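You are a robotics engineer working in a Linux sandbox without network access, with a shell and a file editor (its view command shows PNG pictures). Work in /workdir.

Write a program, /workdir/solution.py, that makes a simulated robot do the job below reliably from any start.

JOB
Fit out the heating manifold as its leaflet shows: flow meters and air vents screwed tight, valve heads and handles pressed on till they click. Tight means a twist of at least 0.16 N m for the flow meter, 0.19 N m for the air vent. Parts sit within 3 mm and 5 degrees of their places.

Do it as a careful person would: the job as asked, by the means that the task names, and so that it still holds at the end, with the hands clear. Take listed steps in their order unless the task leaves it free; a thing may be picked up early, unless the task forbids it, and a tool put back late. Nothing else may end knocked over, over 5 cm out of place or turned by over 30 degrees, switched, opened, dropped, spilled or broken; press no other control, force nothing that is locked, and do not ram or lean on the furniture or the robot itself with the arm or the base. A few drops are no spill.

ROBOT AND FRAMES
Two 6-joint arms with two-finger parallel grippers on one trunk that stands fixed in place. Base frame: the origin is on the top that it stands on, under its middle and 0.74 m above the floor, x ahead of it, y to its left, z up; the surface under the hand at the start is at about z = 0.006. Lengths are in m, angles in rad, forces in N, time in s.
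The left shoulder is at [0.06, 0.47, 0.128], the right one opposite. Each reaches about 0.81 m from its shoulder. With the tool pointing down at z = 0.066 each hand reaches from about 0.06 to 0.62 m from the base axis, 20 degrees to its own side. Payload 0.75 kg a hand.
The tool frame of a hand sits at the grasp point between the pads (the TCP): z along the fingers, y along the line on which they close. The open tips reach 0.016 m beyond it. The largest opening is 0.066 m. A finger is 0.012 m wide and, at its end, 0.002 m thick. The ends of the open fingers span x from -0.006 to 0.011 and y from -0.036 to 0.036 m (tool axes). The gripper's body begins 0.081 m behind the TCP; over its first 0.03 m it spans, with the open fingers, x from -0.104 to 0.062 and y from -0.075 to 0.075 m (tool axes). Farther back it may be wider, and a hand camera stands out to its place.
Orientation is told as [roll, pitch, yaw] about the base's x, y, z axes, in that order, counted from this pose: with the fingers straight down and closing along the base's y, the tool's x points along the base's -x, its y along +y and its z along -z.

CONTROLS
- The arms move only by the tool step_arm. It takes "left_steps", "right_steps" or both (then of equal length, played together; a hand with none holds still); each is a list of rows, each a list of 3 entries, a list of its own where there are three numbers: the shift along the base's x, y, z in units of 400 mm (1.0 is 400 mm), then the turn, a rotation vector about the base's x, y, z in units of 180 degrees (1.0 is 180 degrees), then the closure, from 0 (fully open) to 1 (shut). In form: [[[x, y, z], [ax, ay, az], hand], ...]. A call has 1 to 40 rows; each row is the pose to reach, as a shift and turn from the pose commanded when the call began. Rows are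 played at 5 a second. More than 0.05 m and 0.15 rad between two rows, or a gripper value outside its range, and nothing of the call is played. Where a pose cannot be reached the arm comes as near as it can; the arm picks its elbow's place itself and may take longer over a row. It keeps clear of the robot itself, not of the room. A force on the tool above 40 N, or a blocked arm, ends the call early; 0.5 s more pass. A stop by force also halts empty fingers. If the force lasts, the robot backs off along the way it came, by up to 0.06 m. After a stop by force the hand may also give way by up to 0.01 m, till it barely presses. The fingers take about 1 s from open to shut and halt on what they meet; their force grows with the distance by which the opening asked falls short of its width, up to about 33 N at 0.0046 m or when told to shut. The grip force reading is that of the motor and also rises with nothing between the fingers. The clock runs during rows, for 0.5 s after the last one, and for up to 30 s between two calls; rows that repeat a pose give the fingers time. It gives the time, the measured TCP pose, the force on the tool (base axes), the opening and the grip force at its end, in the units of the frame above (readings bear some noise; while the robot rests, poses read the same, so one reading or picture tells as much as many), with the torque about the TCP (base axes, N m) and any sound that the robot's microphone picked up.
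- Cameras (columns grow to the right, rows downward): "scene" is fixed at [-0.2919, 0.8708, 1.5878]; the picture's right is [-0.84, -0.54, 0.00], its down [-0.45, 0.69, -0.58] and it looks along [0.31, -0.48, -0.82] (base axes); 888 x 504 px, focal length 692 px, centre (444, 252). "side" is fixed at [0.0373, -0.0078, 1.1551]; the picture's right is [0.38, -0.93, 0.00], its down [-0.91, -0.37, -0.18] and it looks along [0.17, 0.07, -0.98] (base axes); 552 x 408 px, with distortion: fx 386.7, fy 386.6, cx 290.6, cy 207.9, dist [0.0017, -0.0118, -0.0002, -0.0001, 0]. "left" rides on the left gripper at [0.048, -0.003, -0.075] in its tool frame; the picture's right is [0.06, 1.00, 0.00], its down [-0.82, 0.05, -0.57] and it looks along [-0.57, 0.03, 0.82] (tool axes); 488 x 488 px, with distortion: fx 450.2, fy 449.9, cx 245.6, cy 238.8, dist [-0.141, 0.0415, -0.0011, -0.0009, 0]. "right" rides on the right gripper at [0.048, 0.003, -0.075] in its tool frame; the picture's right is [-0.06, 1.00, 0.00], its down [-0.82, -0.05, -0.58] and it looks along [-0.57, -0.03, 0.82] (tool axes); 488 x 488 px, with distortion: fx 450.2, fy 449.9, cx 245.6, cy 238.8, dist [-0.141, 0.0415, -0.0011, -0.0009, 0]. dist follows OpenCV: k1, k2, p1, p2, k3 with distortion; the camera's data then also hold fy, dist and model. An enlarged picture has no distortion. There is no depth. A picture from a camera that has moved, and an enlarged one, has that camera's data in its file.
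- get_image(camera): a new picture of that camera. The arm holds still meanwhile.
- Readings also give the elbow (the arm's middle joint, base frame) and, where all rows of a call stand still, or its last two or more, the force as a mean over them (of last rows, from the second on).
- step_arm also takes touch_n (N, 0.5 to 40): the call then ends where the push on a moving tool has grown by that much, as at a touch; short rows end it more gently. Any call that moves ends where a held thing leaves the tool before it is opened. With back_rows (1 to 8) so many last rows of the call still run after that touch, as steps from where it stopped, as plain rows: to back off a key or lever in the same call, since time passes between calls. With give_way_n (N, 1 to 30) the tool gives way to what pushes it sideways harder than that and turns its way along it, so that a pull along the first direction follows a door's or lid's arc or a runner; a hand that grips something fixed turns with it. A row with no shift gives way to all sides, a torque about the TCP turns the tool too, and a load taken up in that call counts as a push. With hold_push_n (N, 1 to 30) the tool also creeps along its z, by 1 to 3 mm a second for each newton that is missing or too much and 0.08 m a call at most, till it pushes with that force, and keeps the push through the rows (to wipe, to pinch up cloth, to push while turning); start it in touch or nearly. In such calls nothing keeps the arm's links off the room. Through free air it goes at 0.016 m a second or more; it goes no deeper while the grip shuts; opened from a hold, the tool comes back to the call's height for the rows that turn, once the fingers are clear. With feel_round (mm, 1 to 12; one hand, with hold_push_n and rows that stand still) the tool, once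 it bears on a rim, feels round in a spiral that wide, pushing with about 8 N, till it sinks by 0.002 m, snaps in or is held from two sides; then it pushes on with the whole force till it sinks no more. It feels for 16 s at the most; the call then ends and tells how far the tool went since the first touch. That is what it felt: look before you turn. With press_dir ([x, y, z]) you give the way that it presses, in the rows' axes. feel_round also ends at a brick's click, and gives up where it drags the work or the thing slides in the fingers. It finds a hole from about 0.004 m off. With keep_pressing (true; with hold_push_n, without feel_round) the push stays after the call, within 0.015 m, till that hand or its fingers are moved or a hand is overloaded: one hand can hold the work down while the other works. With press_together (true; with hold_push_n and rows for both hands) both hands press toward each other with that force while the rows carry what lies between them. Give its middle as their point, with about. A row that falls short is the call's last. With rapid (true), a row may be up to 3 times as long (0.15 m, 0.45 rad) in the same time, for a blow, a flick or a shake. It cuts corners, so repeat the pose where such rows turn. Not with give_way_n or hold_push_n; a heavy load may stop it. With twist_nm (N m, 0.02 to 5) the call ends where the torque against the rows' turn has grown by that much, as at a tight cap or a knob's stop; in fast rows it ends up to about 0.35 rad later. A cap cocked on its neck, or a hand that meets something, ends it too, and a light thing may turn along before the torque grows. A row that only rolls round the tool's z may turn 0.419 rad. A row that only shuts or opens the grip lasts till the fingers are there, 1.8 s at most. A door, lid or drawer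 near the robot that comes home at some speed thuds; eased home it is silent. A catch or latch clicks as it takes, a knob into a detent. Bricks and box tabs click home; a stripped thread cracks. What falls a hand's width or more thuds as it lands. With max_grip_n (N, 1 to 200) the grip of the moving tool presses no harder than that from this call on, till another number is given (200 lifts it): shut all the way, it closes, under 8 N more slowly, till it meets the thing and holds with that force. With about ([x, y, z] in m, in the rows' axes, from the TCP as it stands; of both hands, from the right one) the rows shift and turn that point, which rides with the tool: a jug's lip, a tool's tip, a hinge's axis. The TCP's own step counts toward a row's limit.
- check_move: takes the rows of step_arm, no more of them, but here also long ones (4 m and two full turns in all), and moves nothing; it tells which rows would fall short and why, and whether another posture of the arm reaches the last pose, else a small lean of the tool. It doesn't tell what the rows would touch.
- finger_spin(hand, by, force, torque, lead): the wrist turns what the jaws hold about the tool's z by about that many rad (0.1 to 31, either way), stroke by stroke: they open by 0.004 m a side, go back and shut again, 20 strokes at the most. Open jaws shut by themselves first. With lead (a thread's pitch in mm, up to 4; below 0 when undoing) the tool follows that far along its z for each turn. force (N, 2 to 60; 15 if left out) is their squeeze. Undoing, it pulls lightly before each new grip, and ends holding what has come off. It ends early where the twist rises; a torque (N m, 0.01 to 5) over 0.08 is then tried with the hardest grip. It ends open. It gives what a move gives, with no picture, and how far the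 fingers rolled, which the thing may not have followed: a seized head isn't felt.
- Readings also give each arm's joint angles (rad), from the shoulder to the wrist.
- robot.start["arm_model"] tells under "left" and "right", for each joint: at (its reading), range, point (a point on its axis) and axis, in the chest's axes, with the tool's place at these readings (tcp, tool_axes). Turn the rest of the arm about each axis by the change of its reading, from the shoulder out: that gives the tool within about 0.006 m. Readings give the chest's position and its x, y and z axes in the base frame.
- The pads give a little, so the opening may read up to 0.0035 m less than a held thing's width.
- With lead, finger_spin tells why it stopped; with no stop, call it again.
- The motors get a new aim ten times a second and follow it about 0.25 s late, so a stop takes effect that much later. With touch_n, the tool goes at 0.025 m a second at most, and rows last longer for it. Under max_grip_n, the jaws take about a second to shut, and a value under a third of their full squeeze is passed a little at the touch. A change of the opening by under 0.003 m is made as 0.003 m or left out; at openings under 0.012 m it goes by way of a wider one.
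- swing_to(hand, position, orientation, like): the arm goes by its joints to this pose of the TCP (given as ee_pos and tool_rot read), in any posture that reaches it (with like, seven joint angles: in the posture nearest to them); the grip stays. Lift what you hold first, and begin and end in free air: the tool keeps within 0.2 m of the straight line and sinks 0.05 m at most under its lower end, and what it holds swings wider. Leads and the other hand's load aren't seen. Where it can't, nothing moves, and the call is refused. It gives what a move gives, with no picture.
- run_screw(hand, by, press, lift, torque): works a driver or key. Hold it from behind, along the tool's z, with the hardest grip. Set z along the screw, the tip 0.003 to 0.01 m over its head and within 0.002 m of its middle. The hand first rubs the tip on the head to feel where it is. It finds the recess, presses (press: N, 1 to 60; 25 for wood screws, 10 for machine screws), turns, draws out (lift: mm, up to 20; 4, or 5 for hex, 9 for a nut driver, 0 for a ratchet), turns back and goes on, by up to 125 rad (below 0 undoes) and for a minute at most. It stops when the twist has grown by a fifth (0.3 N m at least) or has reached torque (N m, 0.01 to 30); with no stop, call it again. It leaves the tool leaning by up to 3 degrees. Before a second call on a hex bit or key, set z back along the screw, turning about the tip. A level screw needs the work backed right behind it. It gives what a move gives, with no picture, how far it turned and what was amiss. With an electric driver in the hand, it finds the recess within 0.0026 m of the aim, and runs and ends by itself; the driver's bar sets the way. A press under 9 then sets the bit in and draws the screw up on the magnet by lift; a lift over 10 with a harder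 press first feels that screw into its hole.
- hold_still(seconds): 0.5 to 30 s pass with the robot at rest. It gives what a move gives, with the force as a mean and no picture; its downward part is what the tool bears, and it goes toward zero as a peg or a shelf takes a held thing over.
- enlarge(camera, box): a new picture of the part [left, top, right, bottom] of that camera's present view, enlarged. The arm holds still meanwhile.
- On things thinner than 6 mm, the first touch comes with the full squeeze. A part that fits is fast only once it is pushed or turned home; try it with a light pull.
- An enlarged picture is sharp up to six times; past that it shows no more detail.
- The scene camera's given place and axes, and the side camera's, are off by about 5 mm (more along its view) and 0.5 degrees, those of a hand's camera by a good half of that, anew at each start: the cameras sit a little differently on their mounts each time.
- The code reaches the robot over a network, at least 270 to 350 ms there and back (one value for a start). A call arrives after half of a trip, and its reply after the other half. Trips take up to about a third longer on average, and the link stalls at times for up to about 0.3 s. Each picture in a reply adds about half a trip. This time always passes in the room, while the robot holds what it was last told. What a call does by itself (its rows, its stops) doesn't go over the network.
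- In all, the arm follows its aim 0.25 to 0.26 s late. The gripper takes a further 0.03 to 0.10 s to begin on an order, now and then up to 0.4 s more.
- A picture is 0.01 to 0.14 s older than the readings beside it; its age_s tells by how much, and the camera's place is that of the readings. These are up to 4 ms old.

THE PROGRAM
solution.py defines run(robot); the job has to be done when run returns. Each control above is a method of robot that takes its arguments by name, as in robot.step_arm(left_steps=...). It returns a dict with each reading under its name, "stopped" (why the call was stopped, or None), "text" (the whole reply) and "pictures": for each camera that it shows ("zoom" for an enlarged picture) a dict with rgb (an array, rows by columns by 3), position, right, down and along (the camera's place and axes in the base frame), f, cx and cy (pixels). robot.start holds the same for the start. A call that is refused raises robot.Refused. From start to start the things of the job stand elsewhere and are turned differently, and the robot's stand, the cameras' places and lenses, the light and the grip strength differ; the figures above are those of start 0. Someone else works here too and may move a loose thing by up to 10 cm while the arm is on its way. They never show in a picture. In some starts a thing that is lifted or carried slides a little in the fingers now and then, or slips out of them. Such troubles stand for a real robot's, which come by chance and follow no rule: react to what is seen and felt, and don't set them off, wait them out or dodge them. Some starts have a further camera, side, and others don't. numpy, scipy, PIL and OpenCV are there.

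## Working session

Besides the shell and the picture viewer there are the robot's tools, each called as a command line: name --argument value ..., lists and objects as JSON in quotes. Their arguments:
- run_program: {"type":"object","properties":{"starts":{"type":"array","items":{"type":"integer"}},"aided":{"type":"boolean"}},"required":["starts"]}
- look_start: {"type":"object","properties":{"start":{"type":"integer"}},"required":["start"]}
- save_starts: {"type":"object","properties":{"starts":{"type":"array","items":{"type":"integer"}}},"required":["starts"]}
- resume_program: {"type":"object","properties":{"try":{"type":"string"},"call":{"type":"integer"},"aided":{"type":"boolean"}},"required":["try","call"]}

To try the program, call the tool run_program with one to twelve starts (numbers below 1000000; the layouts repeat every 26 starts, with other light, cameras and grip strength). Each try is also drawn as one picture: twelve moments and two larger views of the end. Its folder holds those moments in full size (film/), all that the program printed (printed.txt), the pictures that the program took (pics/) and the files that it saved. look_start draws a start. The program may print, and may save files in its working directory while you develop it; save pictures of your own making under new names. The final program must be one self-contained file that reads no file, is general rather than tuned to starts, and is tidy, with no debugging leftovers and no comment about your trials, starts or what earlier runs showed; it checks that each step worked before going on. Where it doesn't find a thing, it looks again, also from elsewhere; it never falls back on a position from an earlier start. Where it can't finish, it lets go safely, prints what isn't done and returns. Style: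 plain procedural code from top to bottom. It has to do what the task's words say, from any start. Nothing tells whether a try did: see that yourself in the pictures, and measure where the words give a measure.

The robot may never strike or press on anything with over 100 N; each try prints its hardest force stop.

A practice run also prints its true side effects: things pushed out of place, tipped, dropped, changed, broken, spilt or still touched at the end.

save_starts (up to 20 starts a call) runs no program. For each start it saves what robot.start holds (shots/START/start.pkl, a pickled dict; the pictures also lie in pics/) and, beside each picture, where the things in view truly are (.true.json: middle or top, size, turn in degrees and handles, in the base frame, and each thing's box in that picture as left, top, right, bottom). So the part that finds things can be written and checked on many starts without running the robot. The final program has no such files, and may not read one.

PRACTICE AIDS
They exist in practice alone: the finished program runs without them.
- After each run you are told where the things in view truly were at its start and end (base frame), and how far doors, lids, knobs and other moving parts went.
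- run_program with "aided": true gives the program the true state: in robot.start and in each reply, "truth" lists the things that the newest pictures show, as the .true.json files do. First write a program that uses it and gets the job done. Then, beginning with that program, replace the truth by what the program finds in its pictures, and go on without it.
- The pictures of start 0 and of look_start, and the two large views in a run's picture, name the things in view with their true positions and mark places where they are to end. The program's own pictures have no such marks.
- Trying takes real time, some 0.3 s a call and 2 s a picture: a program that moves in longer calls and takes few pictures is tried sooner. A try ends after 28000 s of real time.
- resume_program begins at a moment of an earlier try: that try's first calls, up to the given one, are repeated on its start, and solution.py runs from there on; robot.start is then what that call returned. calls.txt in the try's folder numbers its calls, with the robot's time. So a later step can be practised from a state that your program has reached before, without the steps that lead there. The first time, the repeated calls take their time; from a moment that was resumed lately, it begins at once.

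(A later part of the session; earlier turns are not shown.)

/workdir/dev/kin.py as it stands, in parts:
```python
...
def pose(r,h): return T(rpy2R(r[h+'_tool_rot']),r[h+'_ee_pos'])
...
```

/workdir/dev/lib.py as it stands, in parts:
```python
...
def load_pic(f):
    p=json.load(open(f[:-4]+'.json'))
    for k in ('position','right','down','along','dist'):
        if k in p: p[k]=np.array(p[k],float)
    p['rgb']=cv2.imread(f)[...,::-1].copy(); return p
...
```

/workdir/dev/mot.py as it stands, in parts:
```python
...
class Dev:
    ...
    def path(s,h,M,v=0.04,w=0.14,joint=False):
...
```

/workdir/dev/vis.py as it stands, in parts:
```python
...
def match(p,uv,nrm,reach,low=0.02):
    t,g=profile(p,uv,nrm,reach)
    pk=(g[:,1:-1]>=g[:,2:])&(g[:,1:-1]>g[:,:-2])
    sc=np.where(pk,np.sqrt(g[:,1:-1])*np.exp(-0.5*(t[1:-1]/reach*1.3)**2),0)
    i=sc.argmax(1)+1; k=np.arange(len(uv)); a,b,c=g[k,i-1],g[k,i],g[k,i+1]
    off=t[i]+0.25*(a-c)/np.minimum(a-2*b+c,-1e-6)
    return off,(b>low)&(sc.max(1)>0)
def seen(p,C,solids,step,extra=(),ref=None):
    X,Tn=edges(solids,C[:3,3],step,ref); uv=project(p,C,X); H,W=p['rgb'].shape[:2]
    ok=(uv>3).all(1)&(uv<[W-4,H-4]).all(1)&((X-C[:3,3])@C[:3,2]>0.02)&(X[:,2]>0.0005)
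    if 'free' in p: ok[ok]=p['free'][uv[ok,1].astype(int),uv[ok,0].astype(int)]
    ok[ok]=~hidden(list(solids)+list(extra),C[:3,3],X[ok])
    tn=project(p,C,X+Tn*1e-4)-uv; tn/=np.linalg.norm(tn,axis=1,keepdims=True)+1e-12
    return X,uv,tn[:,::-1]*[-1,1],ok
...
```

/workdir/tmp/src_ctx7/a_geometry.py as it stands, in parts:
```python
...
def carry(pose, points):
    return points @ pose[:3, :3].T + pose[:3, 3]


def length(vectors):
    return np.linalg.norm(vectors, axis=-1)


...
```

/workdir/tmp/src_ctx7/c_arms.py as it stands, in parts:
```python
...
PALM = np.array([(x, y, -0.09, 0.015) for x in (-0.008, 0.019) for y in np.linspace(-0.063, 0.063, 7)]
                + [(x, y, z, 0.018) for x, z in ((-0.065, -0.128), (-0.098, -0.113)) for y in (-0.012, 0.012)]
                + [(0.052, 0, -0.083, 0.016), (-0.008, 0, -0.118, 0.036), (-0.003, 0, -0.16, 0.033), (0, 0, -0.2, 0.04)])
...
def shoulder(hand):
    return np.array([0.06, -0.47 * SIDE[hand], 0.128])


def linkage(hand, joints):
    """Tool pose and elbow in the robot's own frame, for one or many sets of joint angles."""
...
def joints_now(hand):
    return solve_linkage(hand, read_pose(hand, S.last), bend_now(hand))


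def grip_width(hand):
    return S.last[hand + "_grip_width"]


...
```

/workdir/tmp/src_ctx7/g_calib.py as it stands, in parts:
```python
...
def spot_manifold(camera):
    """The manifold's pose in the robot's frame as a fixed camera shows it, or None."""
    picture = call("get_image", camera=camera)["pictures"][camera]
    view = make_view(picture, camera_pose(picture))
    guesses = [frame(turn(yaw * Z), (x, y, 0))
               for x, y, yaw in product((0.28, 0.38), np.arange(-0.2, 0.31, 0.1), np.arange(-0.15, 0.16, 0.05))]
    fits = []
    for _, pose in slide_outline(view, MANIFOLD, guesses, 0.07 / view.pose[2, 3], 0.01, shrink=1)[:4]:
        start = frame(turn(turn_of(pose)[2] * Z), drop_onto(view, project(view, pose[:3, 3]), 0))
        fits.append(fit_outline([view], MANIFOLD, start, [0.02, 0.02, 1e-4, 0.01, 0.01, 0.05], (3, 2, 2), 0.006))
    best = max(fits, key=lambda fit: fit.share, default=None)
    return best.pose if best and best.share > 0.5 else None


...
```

```bash
cd /workdir && cat > tmp/p5.py <<'E'
exec(open('/workdir/dev/lib.py').read())
import re
for run in sorted(glob.glob('/workdir/runs/03[5-9]*')+glob.glob('/workdir/runs/04[03]*')):
    for l in open(run+'/log.txt'):
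        if 'out of reach' in l:
            n=int(re.match(r'\[(\d+)',l)[1]); hand='left' if 'left hand' in l else 'right'
            try: d,_=pickle.load(open(f'{run}/states/{n:04d}.pkl','rb'))
            except: continue
            vars(S).update(d); q=joints_now(hand); tool=linkage(hand,q)[0]
            pts=carry(tool,PALM[:,:3])-shoulder(hand)*[1,1,0]
            k=length(pts[:,:2]).argmin()
            print(run[-12:],n,hand[0],np.round(q,2),np.round(grip_width(hand),3),'near palm',k,np.round([length(pts[k,:2]),pts[k,2]],3),re.search(r'\(row \d+: (.*?)\)',l)[1][:70])
E
python3 tmp/p5.py
```

```text
/035_start28 629 r [ 0.93 -0.09  2.29 -0.87  0.01 -0.8 ] 0.031 near palm 21 [0.276 0.256] the arm can't take that pose from this posture; short by 0.006 m and 0
/040_start57 1000 r [ 1.16 -0.16  2.3  -0.55  0.01  1.28] 0.038 near palm 21 [0.263 0.27 ] the arm can't take that pose from this posture; short by 0.008 m and 0
/040_start69 823 l [ 0.72 -0.09  1.89 -2.51 -0.    0.61] 0.05 near palm 21 [0.323 0.365] the arm can't take that pose from this posture; short by 0.022 m and 0
/043_start91 946 r [ 0.79 -0.16  2.02  0.85  0.   -1.17] 0.056 near palm 21 [0.299 0.348] the arm can't take that pose from this posture; short by 0.036 m and 0
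/043_start91 1022 l [ 0.31 -0.3   2.32 -1.17  0.01  0.59] 0.066 near palm 21 [0.238 0.303] the arm can't take that pose from this posture; short by 0.024 m and 0
/043_start93 664 l [ 0.09  0.11  2.52  0.6   1.32 -2.81] 0.056 near palm 0 [0.132 0.096] the arm would meet the robot's body; short by 0.007 m and 0.0 rad
/043_start93 732 l [ 0.06  0.09  2.5   0.57  1.35 -2.8 ] 0.056 near palm 0 [0.136 0.104] the arm would meet the robot's body; short by 0.004 m and 0.0 rad
/043_start93 740 l [ 0.08  0.1   2.51  0.59  1.32 -2.82] 0.056 near palm 0 [0.133 0.098] the arm would meet the robot's body; short by 0.01 m and 0.0 rad
/043_start93 748 l [ 0.07  0.1   2.51  0.58  1.33 -2.81] 0.056 near palm 0 [0.134 0.099] the arm would meet the robot's body; short by 0.005 m and 0.0 rad
/043_start93 847 l [ 0.05  0.23  2.5  -2.51 -1.35  0.23] 0.056 near palm 0 [0.135 0.08 ] the arm would meet the robot's body; short by 0.005 m and 0.0 rad
/043_start96 390 r [ 1.14 -0.29  2.61  0.03  1.02 -1.41] 0.042 near palm 13 [0.104 0.134] the arm would meet the robot's body; short by 0.004 m and 0.0 rad
/043_start96 401 r [ 1.29 -0.26  2.62 -0.1   1.   -1.18] 0.042 near palm 13 [0.104 0.128] the arm would meet the robot's body; short by 0.003 m and 0.0 rad
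```

```bash
cd /workdir && cat > tmp/p6.py <<'E'
import glob,re,numpy as np
rows=[]
num=lambda s:np.array([float(x) for x in s.split()])
for run in sorted(glob.glob('/workdir/runs/03[89]*')+glob.glob('/workdir/runs/04[023]*')):
    ev=[];seen=None
    for l in open(run+'/log.txt'):
        if '] pressed' in l:
            b=re.findall(r'\[([^\]]*)\]',l); 
            if len(b)>=4: ev.append((int(l.split()[2]),num(b[1]),num(b[2]),num(b[3].replace(',',' '))))
        elif '] on seat' in l:
            b=re.findall(r'\[([^\]]*)\]',l); seen=num(b[2])
        elif '] SEAT' in l:
            if ev and 'head' in l and len(ev)>2:
                rows.append((np.hypot(*seen[:2]),np.hypot(*ev[0][1][:2]),max(np.hypot(*e[2]) for e in ev),max(np.hypot(*e[3][:2]) for e in ev),np.hypot(*ev[-3][1][:2]),np.hypot(*ev[-1][1][:2]),len(ev),ev[-1][0]))
            ev=[]
rows=np.array(rows); np.set_printoptions(precision=1,suppress=True,linewidth=200)
print(len(rows),'tilt, miss0, aside, F, miss-3, miss end, n, force')
print(rows[np.argsort(-rows[:,2])[:22]]); print(rows[np.argsort(-rows[:,0])[:6]])
E
python3 tmp/p6.py
```

```text
84 tilt, miss0, aside, F, miss-3, miss end, n, force
[[ 0.1  2.7 13.4  8.8  1.2  0.9 11.  20. ]
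 [ 1.2  8.5 12.7  6.2  0.3  0.7 15.  26. ]
 [ 0.9  5.5 12.4  7.1  0.6  1.1  9.  20. ]
 [ 1.4  5.7 12.4  5.7  0.3  0.6 10.  23. ]
 [ 0.9  5.7 11.2  6.3  0.8  1.2  9.  23. ]
 [ 0.9  4.  10.9  6.   0.9  0.9 12.  23. ]
 [ 0.9  7.8 10.   5.   0.6  0.3  9.  23. ]
 [ 0.3  2.3  9.7  5.6  0.4  0.8 11.  26. ]
 [ 0.7  2.6  9.7  8.5  0.6  1.2 10.  20. ]
 [ 0.9  2.5  9.5  5.2  0.9  1.   9.  20. ]
 [ 0.9  2.   9.1  6.   0.3  0.5 12.  23. ]
 [ 1.1  4.2  9.1  6.6  0.2  0.9 10.  26. ]
 [ 1.1  1.2  9.1  4.6  0.8  0.6 14.  23. ]
 [ 1.   1.7  9.   8.   1.1  0.6 16.  26. ]
 [ 0.6  1.4  8.6  6.7  0.9  0.6 11.  20. ]
 [ 1.1  2.2  8.5  3.1  0.5  0.1 11.  26. ]
 [ 3.4  3.3  8.5  7.5  0.7  1.6  8.  20. ]
 [ 2.6  2.2  8.4  7.   1.   1.5 11.  17. ]
 [ 0.8  1.6  8.3  3.8  1.4  1.  10.  17. ]
 [ 0.9  1.4  8.2  6.4  0.8  0.7 11.  20. ]
 [ 0.6  1.9  8.2  6.9  1.   0.  11.  20. ]
 [ 0.9  1.4  8.2  7.5  0.9  0.5 12.  26. ]]
[[ 3.4  3.3  8.5  7.5  0.7  1.6  8.  20. ]
 [ 2.6  2.2  8.4  7.   1.   1.5 11.  17. ]
 [ 2.   3.1  6.   6.4  0.9  1.4  9.  26. ]
 [ 1.5  0.5  4.2  7.1  0.9  0.5  9.  26. ]
 [ 1.4  0.1  0.9  3.5  0.2  0.6  7.  26. ]
 [ 1.4  5.7 12.4  5.7  0.3  0.6 10.  23. ]]
```

```bash
cd /workdir && cat src/d_vision.py src/h_parts.py
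```

```text
# ---------------------------------------------------------------- pictures

CLOSE_REACHES = (7, 5, 3, 2, 2)  # pixels, from round to round of a fit
STEPS = np.arange(-0.015, 0.0151, 0.001)


def camera_pose(picture):
    return frame(np.column_stack([picture["right"], picture["down"], picture["along"]]), picture["position"])


def project(view, points):
    local = (points - view.pose[:3, 3]) @ view.pose[:3, :3]
    return local[..., :2] / np.maximum(local[..., 2:], 1e-3) * view.f + view.centre


def rays_through(view, pixels):
    return np.insert((pixels - view.centre) / view.f, 2, 1, -1) @ view.pose[:3, :3].T


def drop_onto(view, pixels, height):
    """The points at this height that the pixels show."""
    rays, eye = rays_through(view, pixels), view.pose[:3, 3]
    return eye + rays * (height - eye[2]) / np.minimum(rays[..., 2:], -1e-3)


def paint(view, clouds, grow=0):
    """A mask of the picture that the convex hulls of these point clouds cover."""
    mask = np.zeros(view.free.shape, np.uint8)
    for cloud in clouds:
        depth = (cloud - view.pose[:3, 3]) @ view.pose[:3, 2] - 0.012
        front, back = cloud[depth > 0], cloud[depth <= 0]
        part = (depth[depth > 0, None] / (depth[depth > 0, None] - depth[depth <= 0]))[..., None]
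        cloud = np.vstack([front, (front[:, None] + part * (back - front[:, None])).reshape(-1, 3)])
        if len(cloud):
            cv2.fillConvexPoly(mask, cv2.convexHull(project(view, cloud).round().astype(np.int32)), 1)
    return cv2.dilate(mask, cv2.getStructuringElement(cv2.MORPH_ELLIPSE, (2 * grow + 1,) * 2)) > 0


def make_view(picture, pose):
    """A picture freed of its distortion, with the place of its camera."""
    rgb, f, margin = picture["rgb"], picture["f"], 20 * ("dist" in picture)
    centre = np.array([picture["cx"], picture["cy"]]) - 0.5
    lens = np.array([[f, 0, centre[0]], [0, picture.get("fy", f), centre[1]], [0, 0, 1]])
    centre = centre + margin
    size = np.array(rgb.shape[1::-1])
    u, v = cv2.initUndistortRectifyMap(lens, np.array(picture.get("dist", np.zeros(5))), None,
                                       np.array([[f, 0, centre[0]], [0, f, centre[1]], [0, 0, 1]]),
                                       tuple(size + 2 * margin), cv2.CV_32FC1)
    rgb = cv2.remap(rgb, u, v, cv2.INTER_CUBIC, borderMode=cv2.BORDER_REPLICATE)
    return Record(rgb=rgb, tone=cv2.GaussianBlur(np.sqrt(rgb.astype(np.float32) / 255 + 0.02), (0, 0), 0.8),
                  f=f, centre=centre, pose=pose, free=(u > 2) & (v > 2) & (u < size[0] - 3) & (v < size[1] - 3))


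def hand_view(hand, picture, opening):
    arm, joints = S.arms[hand], joints_now(hand)
    tool = tool_at(hand, joints)
    view = make_view(picture, tool @ arm.mount)
    view.hand, view.joints, view.tool, view.whole = hand, joints, tool, view.free
    fingers = [carry(tool, finger) for finger in finger_points(opening)]
    view.free = view.whole & ~paint(view, fingers, int(arm.doubt * view.f / 0.1))
    return view


def is_free(view, pixels):
    size = np.array(view.free.shape[::-1])
    u, v = np.moveaxis(np.clip(pixels.round(), 0, size - 1).astype(int), -1, 0)
    return view.free[v, u]


def seen_outline(view, solids, blockers, step):
    """The visible points of the solids' outline, their pixels and their normals in the picture."""
    eye = view.pose[:3, 3]
    points, tangents = outline(solids, eye, step)
    pixels = project(view, points)
    keep = is_free(view, pixels) & (points[:, 2] > 0.0005)
    keep[keep] = ~hidden(solids + blockers, eye, points[keep])
    along = unit(project(view, points + 1e-4 * tangents) - pixels)
    return points[keep], pixels[keep], along[keep, ::-1] * [-1, 1]


def sample(image, pixels):
    return cv2.remap(image, pixels.astype(np.float32), None, cv2.INTER_LINEAR, borderMode=cv2.BORDER_REPLICATE)


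def nearest_edges(view, pixels, normals, reach):
    """For each pixel, how far along its normal the likeliest edge lies, and whether there is one."""
    t = np.arange(-reach - 1, reach + 1.01, 0.5)
    across = pixels[:, None] + t[:, None] * normals[:, None]
    tone = sum(sample(view.tone, across + a * normals[:, None, ::-1] * [1, -1]) for a in (-1.5, 0, 1.5)) / 3
    slope = length(tone[:, 2:] - tone[:, :-2])
    before, here, after = slope[:, :-2], slope[:, 1:-1], slope[:, 2:]
    merit = ((here >= after) & (here > before)) * np.sqrt(here) * np.exp(-0.85 * (t[2:-2] / reach) ** 2)
    best = (np.arange(len(pixels)), merit.argmax(1))
    before, here, after = before[best], here[best], after[best]
    offset = t[2:-2][best[1]] + 0.25 * (before - after) / np.minimum(before - 2 * here + after, -1e-6)
    return offset, (here > 0.02) & (merit[best] > 0)


def nudged(pose, change, axes):
    return frame(turn(axes @ change[3:]) @ pose[:3, :3], pose[:3, 3] + axes @ change[:3])


def fit_outline(views, solids, start, doubt, reaches, step, blockers=(), axes=np.eye(3)):
    """Pull the solids' pose onto the edges in the views.

    doubt: by how much start may be off, in shifts along and turns about the axes.
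    Gives the pose, the share of the outline that lies on edges, its length, and how sure the fit is.
    """
    change, prior = np.zeros(6), np.diag(np.array(doubt, float) ** -2)
    fit = Record(pose=start, share=0.0, count=0, sureness=prior)
    for reach in reaches:
        rows, offsets, found = [], [], []
        for view in views:
            points, pixels, normals = seen_outline(view, placed(solids, fit.pose), list(blockers), step)
            if len(points):
                depth = (points - view.pose[:3, 3]) @ view.pose[:3, 2]
                pull = np.column_stack([normals * view.f, -(normals * (pixels - view.centre)).sum(1)])
                pull = pull @ view.pose[:3, :3].T / depth[:, None]
                rows.append(np.hstack([pull @ axes, np.cross(points - fit.pose[:3, 3], pull) @ axes]))
                offset, good = nearest_edges(view, pixels, normals, reach)
                offsets.append(offset)
                found.append(good)
        if sum(map(len, rows)) < 10:
            return Record(pose=start, share=0.0, count=0, sureness=prior)
        rows, offsets, found = np.vstack(rows), np.hstack(offsets), np.hstack(found)
        scale, move = max(reach / 4, 0.5), np.zeros(6)
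        for _ in range(8):
            weight = found / (1 + ((rows @ move - offsets) / scale) ** 2) ** 2 / (3 * scale) ** 2
            sureness = rows.T @ (rows * weight[:, None]) + prior
            move = np.linalg.solve(sureness, rows.T @ (weight * offsets) - prior @ change)
        change += move
        fit = Record(pose=nudged(start, change, axes), count=len(rows), sureness=sureness,
                     share=np.mean(found & (np.abs(rows @ move - offsets) < 2 * scale)))
    return fit


def edge_maps(view, shrink):
    """How much each pixel of the shrunk picture looks like an edge, for eight directions."""
    tone = cv2.resize(view.tone, None, fx=1 / shrink, fy=1 / shrink, interpolation=cv2.INTER_AREA)
    gx, gy = cv2.Sobel(tone, cv2.CV_32F, 1, 0) / 8, cv2.Sobel(tone, cv2.CV_32F, 0, 1) / 8
    xx, xy, yy = (gx * gx).sum(2), (gx * gy).sum(2), (gy * gy).sum(2)
    strength, direction = 1 - 0.02 / (np.sqrt(xx + yy) + 0.02), np.arctan2(2 * xy, xx - yy) / 2
    free = cv2.resize(view.free.astype(np.float32), tone.shape[1::-1], interpolation=cv2.INTER_AREA) > 0.99
    maps = [cv2.dilate(strength * np.cos(direction - i * np.pi / 8) ** 16, np.ones((3, 3))) for i in range(8)]
    return np.array([(cv2.GaussianBlur(m, (0, 0), 0.8) - cv2.blur(m, (15, 15))) * free for m in maps])


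def direction_bins(normals):
    return np.round(np.arctan2(normals[:, 1], normals[:, 0]) / np.pi * 8).astype(int) % 8


def likely_poses(view, solids, poses, shifts, blockers, count):
    """Of the poses, each moved by each of the shifts, some unlike ones whose outline lies best on edges."""
    maps, scores = edge_maps(view, 2), np.zeros((len(poses), len(shifts)))
    for score, pose in zip(scores, poses):
        points, _, normals = seen_outline(view, placed(solids, pose), blockers, 0.002)
        u, v = np.moveaxis(np.clip(project(view, points + shifts[:, None]) / 2 + 0.25, 0, len(maps[0]) - 1).astype(int), -1, 0)
        score += maps[direction_bins(normals), v, u].sum(1) / (len(points) + 30) ** 0.7
    chosen = []
    for _ in range(count):
        i, j = np.unravel_index(scores.argmax(), scores.shape)
        chosen.append(shift(shifts[j]) @ poses[i])
        alike = length(turn_of(poses @ invert(poses[i]))) < 0.1
        scores[np.ix_(alike, length(shifts - shifts[j]) < 0.0025)] = -np.inf
    return chosen


def slide_outline(view, solids, poses, span, step, blockers=(), shrink=2):
    """Slide the outline for each pose over the picture by up to span (rad); gives scores and the best poses."""
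    n = int(span * view.f / shrink)
    maps, results = np.pad(edge_maps(view, shrink), ((0, 0), (n + 1, n + 1), (n + 1, n + 1))), []
    for pose in poses:
        _, pixels, normals = seen_outline(view, placed(solids, pose), list(blockers), step)
        if len(pixels) < 10:
            continue
        bins = direction_bins(normals)
        weights = (np.bincount(bins, minlength=8) + 10.0) ** -0.5
        score = np.zeros((2 * n + 1, 2 * n + 1), np.float32)
        for (u, v), i in zip(np.round((pixels + 0.5) / shrink + 0.5).astype(int), bins):
            score += weights[i] * maps[i, v:v + 2 * n + 1, u:u + 2 * n + 1]
        v, u = np.unravel_index(score.argmax(), score.shape)
        old, new = unit(rays_through(view, pixels.mean(0) + np.array([[0, 0], [u - n, v - n]]) * shrink))
        results.append((score.max(), spin(np.cross(old, new), view.pose[:3, 3]) @ pose))
    return sorted(results, key=lambda r: -r[0])


# ---------------------------------------------------------------- making out the parts

# Mean and spread of log(red / green), log(blue / green) and log(green), each against the bench's.
TINTS = {"bench": ((0, 0, -0.1), (0.05, 0.06, 0.22)), "shadow": ((0, -0.03, -0.6), (0.07, 0.1, 0.35)),
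         "wood": ((0.27, -0.3, 0.1), (0.08, 0.13, 0.5)), "brass": ((0.3, -0.95, -0.1), (0.12, 0.35, 0.5)),
         "red": ((1.1, -0.05, -0.7), (0.35, 0.15, 0.5)), "blue": ((-0.55, 0.55, -0.3), (0.25, 0.2, 0.4)),
         "white": ((0.03, 0.02, 0.5), (0.06, 0.08, 0.22)), "grey": ((0.02, 0.06, 0.25), (0.06, 0.08, 0.22)),
         "dark": ((0, 0, -0.9), (0.15, 0.2, 0.4)), "clear": ((0.05, 0.05, 0.1), (0.1, 0.1, 0.25))}
KEY_TINT = {"flow meter": "red", "air vent": "brass", "valve head": "white", "red handle": "red", "blue handle": "blue"}
SURE = 0.55  # the share of a part's outline that has to lie on edges for its pose to be trusted
LYING_HEIGHT = {"flow meter": 0.013, "air vent": 0.0165, "valve head": 0.02, "red handle": 0.008, "blue handle": 0.008}


def spot_leaflet():
    """The leaflet's pose: where its white face stands out most from what lies round it."""
    up, t = unit(LEAFLET_SLOPE), np.linspace(0.02, 0.98, 24)[:, None]
    sides = [((t - 0.5) * 0.42 * Y, up), (t * LEAFLET_SLOPE / 2 - 0.21 * Y, Y), (t * LEAFLET_SLOPE / 2 + 0.21 * Y, -Y)]
    best = np.array([0.15, 0.03, 0])
    for step, counts in ((0.008, (12, 16, 3)), (0.002, (4, 4, 4))):
        tries = best + step * np.array(list(product(*(range(-n, n + 1) for n in counts)))) * [1, 1, 4]
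        poses, score = frame(about(2, tries[:, 2]), tries * [1, 1, 0]), 0
        for view, sign in product(S.views, (1, -1)):
            points = np.vstack([edge + sign * (0.002 + step / 2) * inward for edge, inward in sides])
            pixels = project(view, points @ np.swapaxes(poses[:, :3, :3], 1, 2) + poses[:, None, :3, 3])
            white = np.where(is_free(view, pixels), sample(view.tone.min(2), pixels), np.nan)
            if sign < 0:
                score = score + np.nansum(np.clip(inside - white, -0.1, 0.1), 1)
            inside = white
        best = tries[score.argmax()]
    return poses[score.argmax()]


def weigh_tints(view):
    """Add to the view, at half size, the odds of each pixel's showing each of the parts' tints."""
    cells, eye = S.cells[S.cells[:, 2] < 0.02] * [1, 1, 0], view.pose[:3, 3]
    rgb = cv2.resize(view.rgb.astype(np.float32), None, fx=0.5, fy=0.5, interpolation=cv2.INTER_AREA) + 6
    pixels = project(view, cells)
    pixels = pixels[is_free(view, pixels) & ~hidden(fixtures(), eye, cells)]
    samples = S.arms[view.hand].bench_tints
    if len(pixels) > 12:
        samples.append(np.log(np.median(sample(rgb, pixels[None] / 2)[0], 0)))
    bench = np.median(samples, 0) if samples else np.log([125, 123, 115])
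    bench += samples[-1][1] - bench[1] if len(pixels) > 12 else 0
    r, g, b = np.moveaxis(np.log(rgb) - bench, -1, 0)
    tint = np.dstack([r - g, b - g, g]).astype(np.float32)
    chance = {name: (1 + (((tint - np.float32(mean)) / np.float32(spread)) ** 2).sum(2) / 8) ** -5.5 / np.prod(spread)
              for name, (mean, spread) in TINTS.items()}
    ground = 0.5 * chance["bench"] + 0.2 * chance["shadow"] + 0.3 * chance["wood"] + 0.1
    view.open = (view.free & ~paint(view, [corners_of(s) for s in fixtures()[2:] if s.half], 2))[::2, ::2]
    view.odds = np.array([np.clip(np.log((chance[name] + 0.1) / ground), -2, 3) * view.open for name in TINTS], np.float16)


def drawn(view, solids):
    """Sample pixels (at half size) that the solids cover, the tint meant for each, and the area each stands for."""
    eye, corners = view.pose[:3, 3], np.vstack([corners_of(s) for s in solids])
    depth = (corners.mean(0) - eye) @ view.pose[:3, 2]
    stride = max(round(0.002 * view.f / max(depth, 0.05) / 2), 1)
    extent = np.clip(project(view, corners) / 2, 0, np.array(view.open.shape[::-1]) - 1).astype(int)
    pixels = np.stack(np.meshgrid(*map(np.arange, extent.min(0), extent.max(0), (stride, stride))), -1).reshape(-1, 2)
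    entries = np.array([ray_entry(s, eye, rays_through(view, 2 * pixels + 0.5)) for s in solids])
    hit = np.isfinite(entries).any(0)
    tints = np.array([list(TINTS).index(s.colour) for s in solids])[entries.argmin(0)]
    return pixels[hit], tints[hit], (2 * stride * depth / view.f) ** 2


def likeness(view, kind, pose):
    """The odds summed over the area (cm2) where the part would show, and that area."""
    pixels, tints, area = drawn(view, placed(SHAPES[kind], pose))
    u, v = pixels.T
    return np.array([view.odds[tints, v, u].sum(dtype=float), view.open[v, u].sum()]) * area * 1e4


def ground_under(point):
    return max([0.0] + [2 * s.half for s in MANIFOLD[:2] if distance_to(s, point * [1, 1, 0]) < 0.001])


def resting_poses(kind, point, leans):
    """The ways in which the part may rest with its middle over point and its axis at these angles to the bench."""
    corners, poses = np.vstack([corners_of(s) for s in SHAPES[kind]]), []
    for lean in leans:
        tilted = turn((np.pi / 2 + lean) * X)
        middle = (*point[:2], ground_under(point) - (corners @ tilted.T)[:, 2].min())
        count = 24 if abs(lean) < 1.5 or is_handle(kind) else 1
        poses += [frame(turn(yaw * Z) @ tilted, middle) for yaw in np.arange(count) * 2 * np.pi / count]
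    return poses


def slide_tints(view, kind, pose, span=0.02):
    """Slide the part, keeping its height, to where the tints suit it best; gives the odds and the pose."""
    pixels, tints, area = drawn(view, placed(SHAPES[kind], pose))
    steps = np.unique(np.round(np.linspace(-1, 1, 15) * span * view.f / length(pose[:3, 3] - view.pose[:3, 3]) / 2).astype(int))
    moves = np.array(list(product(steps, steps)))
    u, v = np.moveaxis(np.clip(pixels + moves[:, None], 0, np.array(view.open.shape[::-1]) - 1), -1, 0)
    odds = view.odds[tints, v, u].sum(1, dtype=float) * area * 1e4
    middle = drop_onto(view, project(view, pose[:3, 3]) + 2 * moves[odds.argmax()], pose[2, 3])
    return odds.max(), frame(pose[:3, :3], middle)


def blobs(view, tint):
    """Where patches of this tint lie that no known part accounts for, and their areas (cm2)."""
    known = paint(view, [corners_of(s) for s in part_solids()], 5)[::2, ::2]
    odds = view.odds[list(TINTS).index(tint)]
    mask = cv2.morphologyEx(((odds > 1.5) & ~known).astype(np.uint8), cv2.MORPH_OPEN, np.ones((3, 3)))
    _, _, stats, middles = cv2.connectedComponentsWithStats(mask)
    points = drop_onto(view, 2 * middles[1:] + 0.5, 0.018)
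    areas = stats[1:, 4] * (2 * (points - view.pose[:3, 3]) @ view.pose[:3, 2] / view.f) ** 2 * 1e4
    return [(point, area) for point, area in zip(points, areas)
            if 1.2 < area < 60 and length(S.cells - point).min() < 0.03]


def views_of(point, views, most=4):
    """The views that show the point best."""
    def worth(view):
        ring = project(view, point + 0.025 * np.vstack([np.eye(3), -np.eye(3), np.zeros(3)]))
        u, v = np.clip(ring / 2, 0, np.array(view.open.shape[::-1]) - 1).astype(int).T
        return view.open[v, u].mean() ** 2 / length(point - view.pose[:3, 3])
    return [view for view in sorted(views, key=worth)[::-1][:most] if worth(view) > 0.4]


def fit_part(kind, pose, views, reaches=(6, 4, 3, 2)):
    """Fit a part's pose to the views; adds how well its tints suit them, and its merit among fits and among kinds."""
    propped = 0.15 < abs(pose[2, 2]) < 0.97
    doubt = np.array([0.006, 0.006, 0.0015, 0.04, 0.04, 0.15]) * ([1, 1, 4, 3, 3, 1] if propped and len(views) > 1 else 1)
    fit = fit_outline(views, SHAPES[kind], pose, doubt, reaches, 0.002, fixtures())
    odds, area = sum(likeness(view, kind, fit.pose) for view in views)
    fit.kind, fit.odds, fit.area = kind, odds / (area + 1), area
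    fit.merit = fit.share * fit.count ** 0.3 * (2 + fit.odds) * (0.9 if propped else 1)
    fit.cover, fit.sure = odds / len(views) * fit.share, fit.share > SURE and (len(views) > 1 or not propped)
    return fit


def refit_part(kind, pose, views):
    """The best fit of a part that lies somewhere near this pose, either way round."""
    starts, shifts = [pose], 1.3 * np.array(list(product(STEPS, STEPS, [0])))
    for yaw in (0, np.pi):
        turned = shift(pose[:3, 3]) @ frame(about(2, yaw + np.linspace(-0.3, 0.3, 9))) @ frame(pose[:3, :3])
        starts += likely_poses(views[0], SHAPES[kind], turned, shifts, fixtures(), 7 - 3 * (yaw > 0))
    fits = [fit_part(kind, start, views, CLOSE_REACHES) for start in starts]
    return max(fits, key=lambda fit: fit.merit * (1 if angle_between(fit.pose[:3, 2], pose[:3, 2]) < 1 else 0.95))


def identify(point, tint, views):
    """The part that best accounts for a patch of tint at point: lying or standing, else propped on something."""
    views, found = views_of(point, views), []
    for leans in [(0, -np.pi / 2, np.pi / 2), (-0.35, 0.35), (-0.7, 0.7), (-1.05, 1.05)][:2 * len(views)]:
        fits = []
        for kind in (kind for kind in SHAPES if KEY_TINT[kind] == tint):
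            poses = [slide_tints(views[0], kind, pose, 0.03)[1] for pose in resting_poses(kind, point, leans)]
            poses.sort(key=lambda pose: -sum(likeness(view, kind, pose)[0] for view in views))
            fits += [fit_part(kind, pose, views) for pose in poses[:5]]
        best = max(fits, key=lambda fit: fit.cover)
        found.append(refit_part(best.kind, best.pose, views))
        if found[-1].share > SURE + 0.05:
            break
    return max(found, key=lambda fit: fit.merit, default=None)


def convincing(fit):
    return fit.share > (0.35 if fit.odds > 0.8 else 0.55) and fit.odds > -0.3 and fit.area > (4 if is_handle(fit.kind) else 8)


def strike_off(part):
    S.parts = [other for other in S.parts if other is not part]


def notice(views):
    """Add the loose parts that these new views show for the first time."""
    for view in S.views:
        if not hasattr(view, "odds"):
            weigh_tints(view)
    seeds = [(area / length(point - view.pose[:3, 3]), tint, point)
             for view in views for tint in set(KEY_TINT.values()) for point, area in blobs(view, tint)]
    tried = []
    for _, tint, point in sorted(seeds, key=lambda seed: -seed[0]):
        if all(distance_to(s, point) > 0.012 for s in part_solids()) and all(t != tint or length(p - point) > 0.015 for t, p in tried):
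            tried.append((tint, point))
            fit = identify(point, tint, S.views)
            if fit and convincing(fit) and all(length(p.pose[:3, 3] - fit.pose[:3, 3]) > 0.018 for p in S.parts):
                note('found', fit.kind, np.round(fit.pose[:3, 3] * 1000), np.round(fit.pose[:3, 2], 2), round(fit.odds, 2), round(fit.share, 2), round(fit.area))
                S.parts.append(Record(kind=fit.kind, pose=fit.pose, sure=fit.sure, failures=0))
```

```bash
cd /workdir && cat > tmp/p7.py <<'E'
import glob,re,numpy as np
rows=[];zs=[];zb=[]
for run in sorted(glob.glob('/workdir/runs/03*')+glob.glob('/workdir/runs/04[023]*')):
    last=None;seen=None;n=0
    for l in open(run+'/log.txt'):
        if '] twist' in l: last=float(l.split()[2])
        elif '] on seat' in l:
            b=re.findall(r'\[([^\]]*)\]',l); seen=(float(b[1].split()[2]),float(l.split()[3]))
        elif '] SEAT' in l:
            if last is not None: rows.append((last,run[-12:],l.strip())); zb.append((l.split()[2],seen))
            elif seen: zs.append((l.split()[3],seen,l.split()[-1],run[-12:]))
            last=None
print(len(rows)); rows.sort(); print(*rows[:8],*rows[-4:],sep='\n')
for k in ('head','handle'):
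    z=np.array([s[0] for kk,s,st,r in zs if kk==k and st=='fast' and s[1]>0.5]); print(k,len(z),np.percentile(z,[0,5,50,95,100]))
for k in ('flow','air'):
    z=np.array([s[0] for kk,s in zb if kk==k and s[1]>0.5]); print(k,len(z),np.percentile(z,[0,5,50,95,100]))
print([x for x in zs if x[2]!='fast'])
E
python3 tmp/p7.py; python3 -m pyflakes --version; python3 -m pylint --version; python3 -m pycodestyle --version; awk '{print length}' solution.py | sort -n | awk '{a[NR]=$1} END{for(t=100;t<=160;t+=10){c=0;for(i=1;i<=NR;i++)c+=a[i]>t; print t,c}}'
```

```text
196
(3.7, '/035_start28', '[207] SEAT flow meter fast')
(15.6, '/035_start28', '[189] SEAT flow meter loose')
(18.7, '/035_start36', '[312] SEAT flow meter fast')
(18.7, '/036_start31', '[562] SEAT flow meter fast')
(18.7, '/037_start16', '[342] SEAT flow meter fast')
(18.7, '/040_start57', '[364] SEAT flow meter fast')
(18.7, '/040_start61', '[203] SEAT flow meter fast')
(18.7, '/040_start61', '[544] SEAT flow meter fast')
(24.0, 's/037_start9', '[207] SEAT flow meter fast')
(24.1, '/036_start31', '[454] SEAT flow meter fast')
(24.2, '/035_start36', '[507] SEAT flow meter fast')
(25.1, '/040_start66', '[624] SEAT flow meter fast')
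head 130 [-2.5   -2.1   -1.3    2.155  8.2  ]
handle 64 [-3.5   -2.085 -1.1    0.685  1.2  ]
flow 130 [0.    4.245 5.65  6.6   7.9  ]
air 64 [3.  3.3 3.9 5.2 5.4]
[('handle', (6.6, 0.19), 'empty', '/030_start26'), ('meter', (4.6, 0.71), 'loose', '/035_start31'), ('meter', (4.6, 0.71), 'loose', '/035_start31'), ('meter', (4.6, 0.71), 'loose', '/035_start31'), ('meter', (4.6, 0.71), 'loose', '/035_start31'), ('meter', (4.6, 0.71), 'loose', '/035_start31'), ('meter', (4.6, 0.71), 'loose', '/035_start31'), ('meter', (4.6, 0.71), 'loose', '/035_start31'), ('meter', (4.6, 0.71), 'loose', '/035_start31'), ('meter', (4.6, 0.71), 'loose', '/035_start31'), ('meter', (4.6, 0.71), 'loose', '/035_start31'), ('meter', (4.6, 0.71), 'loose', '/035_start31'), ('meter', (4.6, 0.71), 'loose', '/035_start31'), ('meter', (4.6, 0.71), 'loose', '/035_start31'), ('meter', (4.6, 0.71), 'loose', '/035_start31'), ('meter', (4.6, 0.71), 'loose', '/035_start31'), ('meter', (4.6, 0.71), 'loose', '/035_start31'), ('meter', (4.6, 0.71), 'loose', '/035_start31'), ('meter', (4.6, 0.71), 'loose', '/035_start31'), ('meter', (4.6, 0.71), 'loose', '/035_start31'), ('meter', (4.6, 0.71), 'loose', '/035_start31'), ('meter', (4.6, 0.71), 'loose', '/035_start31'), ('meter', (4.6, 0.71), 'loose', '/035_start31'), ('meter', (4.6, 0.71), 'loose', '/035_start31'), ('meter', (4.6, 0.71), 'loose', '/035_start31'), ('meter', (4.6, 0.71), 'loose', '/035_start31'), ('meter', (4.6, 0.71), 'loose', '/035_start31'), ('meter', (4.6, 0.71), 'loose', '/035_start31'), ('meter', (4.6, 0.71), 'loose', '/035_start31'), ('meter', (4.6, 0.71), 'loose', '/035_start31'), ('meter', (4.6, 0.71), 'loose', '/035_start31'), ('head', (8.1, 0.64), 'loose', '/035_start36'), ('handle', (0.4, 0.76), 'loose', '/035_start36'), ('head', (3.6, 0.68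), 'loose', '/036_start33'), ('head', (2.7, 0.31), 'loose', 's/037_start4'), ('head', (3.8, 0.74), 'loose', 's/037_start4'), ('head', (3.2, 0.76), 'loose', 's/037_start4')]
100 239
110 118
120 48
130 9
140 3
150 1
160 0
python3.13: No module named pyflakes
python3.13: No module named pylint
python3.13: No module named pycodestyle
```

```bash
cd /workdir && ls runs/043_start78/pics | head -4; cat > tmp/p8.py <<'E'
exec(open('/workdir/dev/lib.py').read())
import inspect
src=open('/workdir/src/g_calib.py').read().replace("return best.pose if best and best.share > 0.5 else None","return sorted(fits,key=lambda f:-f.share)")
exec(src)
for run in sorted(glob.glob('/workdir/runs/03[789]*')+glob.glob('/workdir/runs/04[03]*')):
    fs=sorted(glob.glob(run+'/pics/*scene.png')+glob.glob(run+'/pics/*side.png'))
    if not fs: continue
    out=[]
    for f in fs:
        pic=load_pic(f)
        def call(n,camera): return {'pictures':{camera:pic}}
        fits=spot_manifold('x'); out.append((os.path.basename(f),[round(float(x.share),2) for x in fits],np.round(fits[0].pose[:2,3],3)))
    print(run[-12:],*out)
E
python3 tmp/p8.py
```

```text
000_left.json
000_left.png
000_right.json
000_right.png
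/037_start10 ('000_scene.png', [0.78, 0.71, 0.67, 0.55], array([0.331, 0.18 ])) ('000_side.png', [0.79, 0.79, 0.63, 0.49], array([0.346, 0.19 ])) ('003_scene.png', [0.78, 0.71, 0.67, 0.58], array([0.331, 0.18 ]))
/037_start11 ('000_scene.png', [0.87, 0.87, 0.86, 0.72], array([0.341, 0.002])) ('000_side.png', [0.76, 0.76, 0.75, 0.45], array([ 0.347, -0.01 ])) ('003_scene.png', [0.89, 0.88, 0.87, 0.75], array([0.341, 0.002]))
/037_start12 ('000_scene.png', [0.66, 0.5, 0.47, 0.37], array([ 0.355, -0.004])) ('000_side.png', [0.63, 0.62, 0.5, 0.39], array([ 0.347, -0.007])) ('003_scene.png', [0.83, 0.82, 0.65, 0.43], array([ 0.356, -0.004]))
/037_start16 ('000_scene.png', [0.69, 0.69, 0.68, 0.63], array([0.343, 0.002])) ('000_side.png', [0.59, 0.59, 0.33, 0.31], array([ 0.35 , -0.005])) ('003_scene.png', [0.81, 0.81, 0.8, 0.79], array([0.343, 0.002]))
s/037_start2 ('000_scene.png', [0.75, 0.73, 0.55, 0.47], array([0.343, 0.08 ])) ('000_side.png', [0.75, 0.74, 0.52, 0.45], array([0.343, 0.094])) ('003_scene.png', [0.75, 0.74, 0.56, 0.48], array([0.343, 0.08 ]))
s/037_start4 ('000_scene.png', [0.74, 0.74, 0.7, 0.63], array([ 0.352, -0.007])) ('000_side.png', [0.65, 0.65, 0.64, 0.57], array([0.347, 0.001])) ('003_scene.png', [0.76, 0.76, 0.7, 0.49], array([ 0.353, -0.009]))
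s/037_start6 ('000_scene.png', [0.71, 0.71, 0.71, 0.7], array([0.347, 0.088])) ('000_side.png', [0.67, 0.55, 0.51, 0.47], array([0.341, 0.092])) ('003_scene.png', [0.79, 0.78, 0.77, 0.74], array([0.347, 0.088]))
s/037_start9 ('000_scene.png', [0.63, 0.63, 0.63, 0.59], array([ 0.344, -0.002])) ('000_side.png', [0.65, 0.64, 0.54, 0.54], array([ 0.338, -0.008])) ('003_scene.png', [0.6, 0.59, 0.45, 0.43], array([ 0.344, -0.002]))
/040_start57 ('000_scene.png', [0.79, 0.55, 0.55, 0.43], array([ 0.343, -0.001])) ('000_side.png', [0.59, 0.44, 0.41, 0.38], array([ 0.346, -0.013])) ('003_scene.png', [0.79, 0.67, 0.56, 0.44], array([ 0.343, -0.001]))
/040_start59 ('000_scene.png', [0.67, 0.67, 0.64, 0.62], array([ 0.333, -0.014])) ('000_side.png', [0.7, 0.58, 0.42, 0.41], array([ 0.346, -0.003])) ('003_scene.png', [0.78, 0.78, 0.78, 0.76], array([ 0.333, -0.014]))
/040_start60 ('000_scene.png', [0.68, 0.64, 0.57, 0.55], array([0.355, 0.091])) ('000_side.png', [0.58, 0.57, 0.49, 0.44], array([0.344, 0.097])) ('003_scene.png', [0.69, 0.65, 0.58, 0.5], array([0.355, 0.091]))
/040_start61 ('000_scene.png', [0.69, 0.57, 0.52, 0.45], array([ 0.336, -0.015])) ('000_side.png', [0.68, 0.51, 0.44, 0.41], array([0.346, 0.002])) ('003_scene.png', [0.71, 0.57, 0.53, 0.51], array([ 0.336, -0.015]))
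/040_start66 ('000_scene.png', [0.73, 0.73, 0.73, 0.73], array([0.359, 0.003])) ('000_side.png', [0.62, 0.62, 0.35, 0.35], array([ 0.345, -0.006])) ('003_scene.png', [0.83, 0.82, 0.82, 0.82], array([0.359, 0.003]))
/040_start69 ('000_scene.png', [0.79, 0.79, 0.78, 0.64], array([ 0.344, -0.007])) ('000_side.png', [0.78, 0.78, 0.77, 0.55], array([ 0.345, -0.006])) ('003_scene.png', [0.78, 0.78, 0.78, 0.67], array([ 0.344, -0.007]))
/040_start71 ('000_scene.png', [0.65, 0.62, 0.52, 0.35], array([ 0.348, -0.002])) ('000_side.png', [0.63, 0.62, 0.4, 0.4], array([ 0.339, -0.005])) ('003_scene.png', [0.66, 0.64, 0.52, 0.46], array([ 0.348, -0.001]))
/040_start72 ('000_scene.png', [0.88, 0.88, 0.78, 0.73], array([ 0.352, -0.011])) ('000_side.png', [0.79, 0.77, 0.77, 0.67], array([ 0.344, -0.009])) ('003_scene.png', [0.86, 0.86, 0.77, 0.72], array([ 0.352, -0.011]))
/040_start73 ('000_scene.png', [0.74, 0.73, 0.69, 0.55], array([0.36 , 0.032])) ('000_side.png', [0.58, 0.58, 0.54, 0.53], array([0.348, 0.042])) ('003_scene.png', [0.76, 0.75, 0.72, 0.6], array([0.359, 0.032]))
/040_start74 ('000_scene.png', [0.43, 0.43, 0.29, 0.25], array([0.345, 0.003])) ('000_side.png', [0.51, 0.5, 0.46, 0.3], array([ 0.336, -0.007])) ('003_scene.png', [0.66, 0.65, 0.54, 0.47], array([0.345, 0.005]))
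043_start101 ('000_scene.png', [0.83, 0.83, 0.6, 0.49], array([0.352, 0.103])) ('000_side.png', [0.79, 0.79, 0.77, 0.77], array([0.345, 0.091])) ('003_scene.png', [0.83, 0.83, 0.66, 0.49], array([0.353, 0.103]))
043_start102 ('000_scene.png', [0.91, 0.91, 0.91, 0.5], array([ 0.352, -0.001])) ('000_side.png', [0.68, 0.68, 0.66, 0.6], array([ 0.336, -0.004])) ('003_scene.png', [0.9, 0.9, 0.9, 0.52], array([ 0.352, -0.001]))
043_start103 ('000_scene.png', [0.88, 0.87, 0.87, 0.73], array([0.359, 0.007])) ('000_side.png', [0.75, 0.75, 0.6, 0.53], array([ 0.337, -0.001])) ('003_scene.png', [0.88, 0.87, 0.87, 0.71], array([0.359, 0.007]))
/043_start78 ('000_scene.png', [0.91, 0.9, 0.78, 0.63], array([ 0.354, -0.001])) ('000_side.png', [0.62, 0.62, 0.6, 0.57], array([ 0.344, -0.008])) ('003_scene.png', [0.91, 0.91, 0.8, 0.55], array([ 0.354, -0.002]))
/043_start79 ('000_scene.png', [0.89, 0.69, 0.53, 0.28], array([0.345, 0.088])) ('000_side.png', [0.69, 0.69, 0.62, 0.56], array([0.341, 0.094])) ('003_scene.png', [0.89, 0.61, 0.54, 0.25], array([0.345, 0.088]))
/043_start81 ('000_scene.png', [0.85, 0.51, 0.48, 0.35], array([0.335, 0.098])) ('000_side.png', [0.75, 0.75, 0.75, 0.49], array([0.345, 0.095])) ('003_scene.png', [0.85, 0.51, 0.39, 0.39], array([0.335, 0.098]))
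/043_start91 ('000_scene.png', [0.87, 0.87, 0.86, 0.8], array([0.356, 0.001])) ('000_side.png', [0.83, 0.82, 0.82, 0.68], array([ 0.345, -0.001])) ('003_scene.png', [0.87, 0.87, 0.86, 0.81], array([0.356, 0.001]))
/043_start93 ('000_scene.png', [0.89, 0.89, 0.89, 0.68], array([0.346, 0.103])) ('000_side.png', [0.67, 0.67, 0.59, 0.54], array([0.343, 0.094])) ('003_scene.png', [0.89, 0.89, 0.89, 0.79], array([0.346, 0.103]))
/043_start96 ('000_scene.png', [0.85, 0.77, 0.58, 0.41], array([0.339, 0.047])) ('000_side.png', [0.71, 0.7, 0.69, 0.69], array([0.339, 0.047])) ('003_scene.png', [0.84, 0.76, 0.55, 0.42], array([0.339, 0.047]))
```

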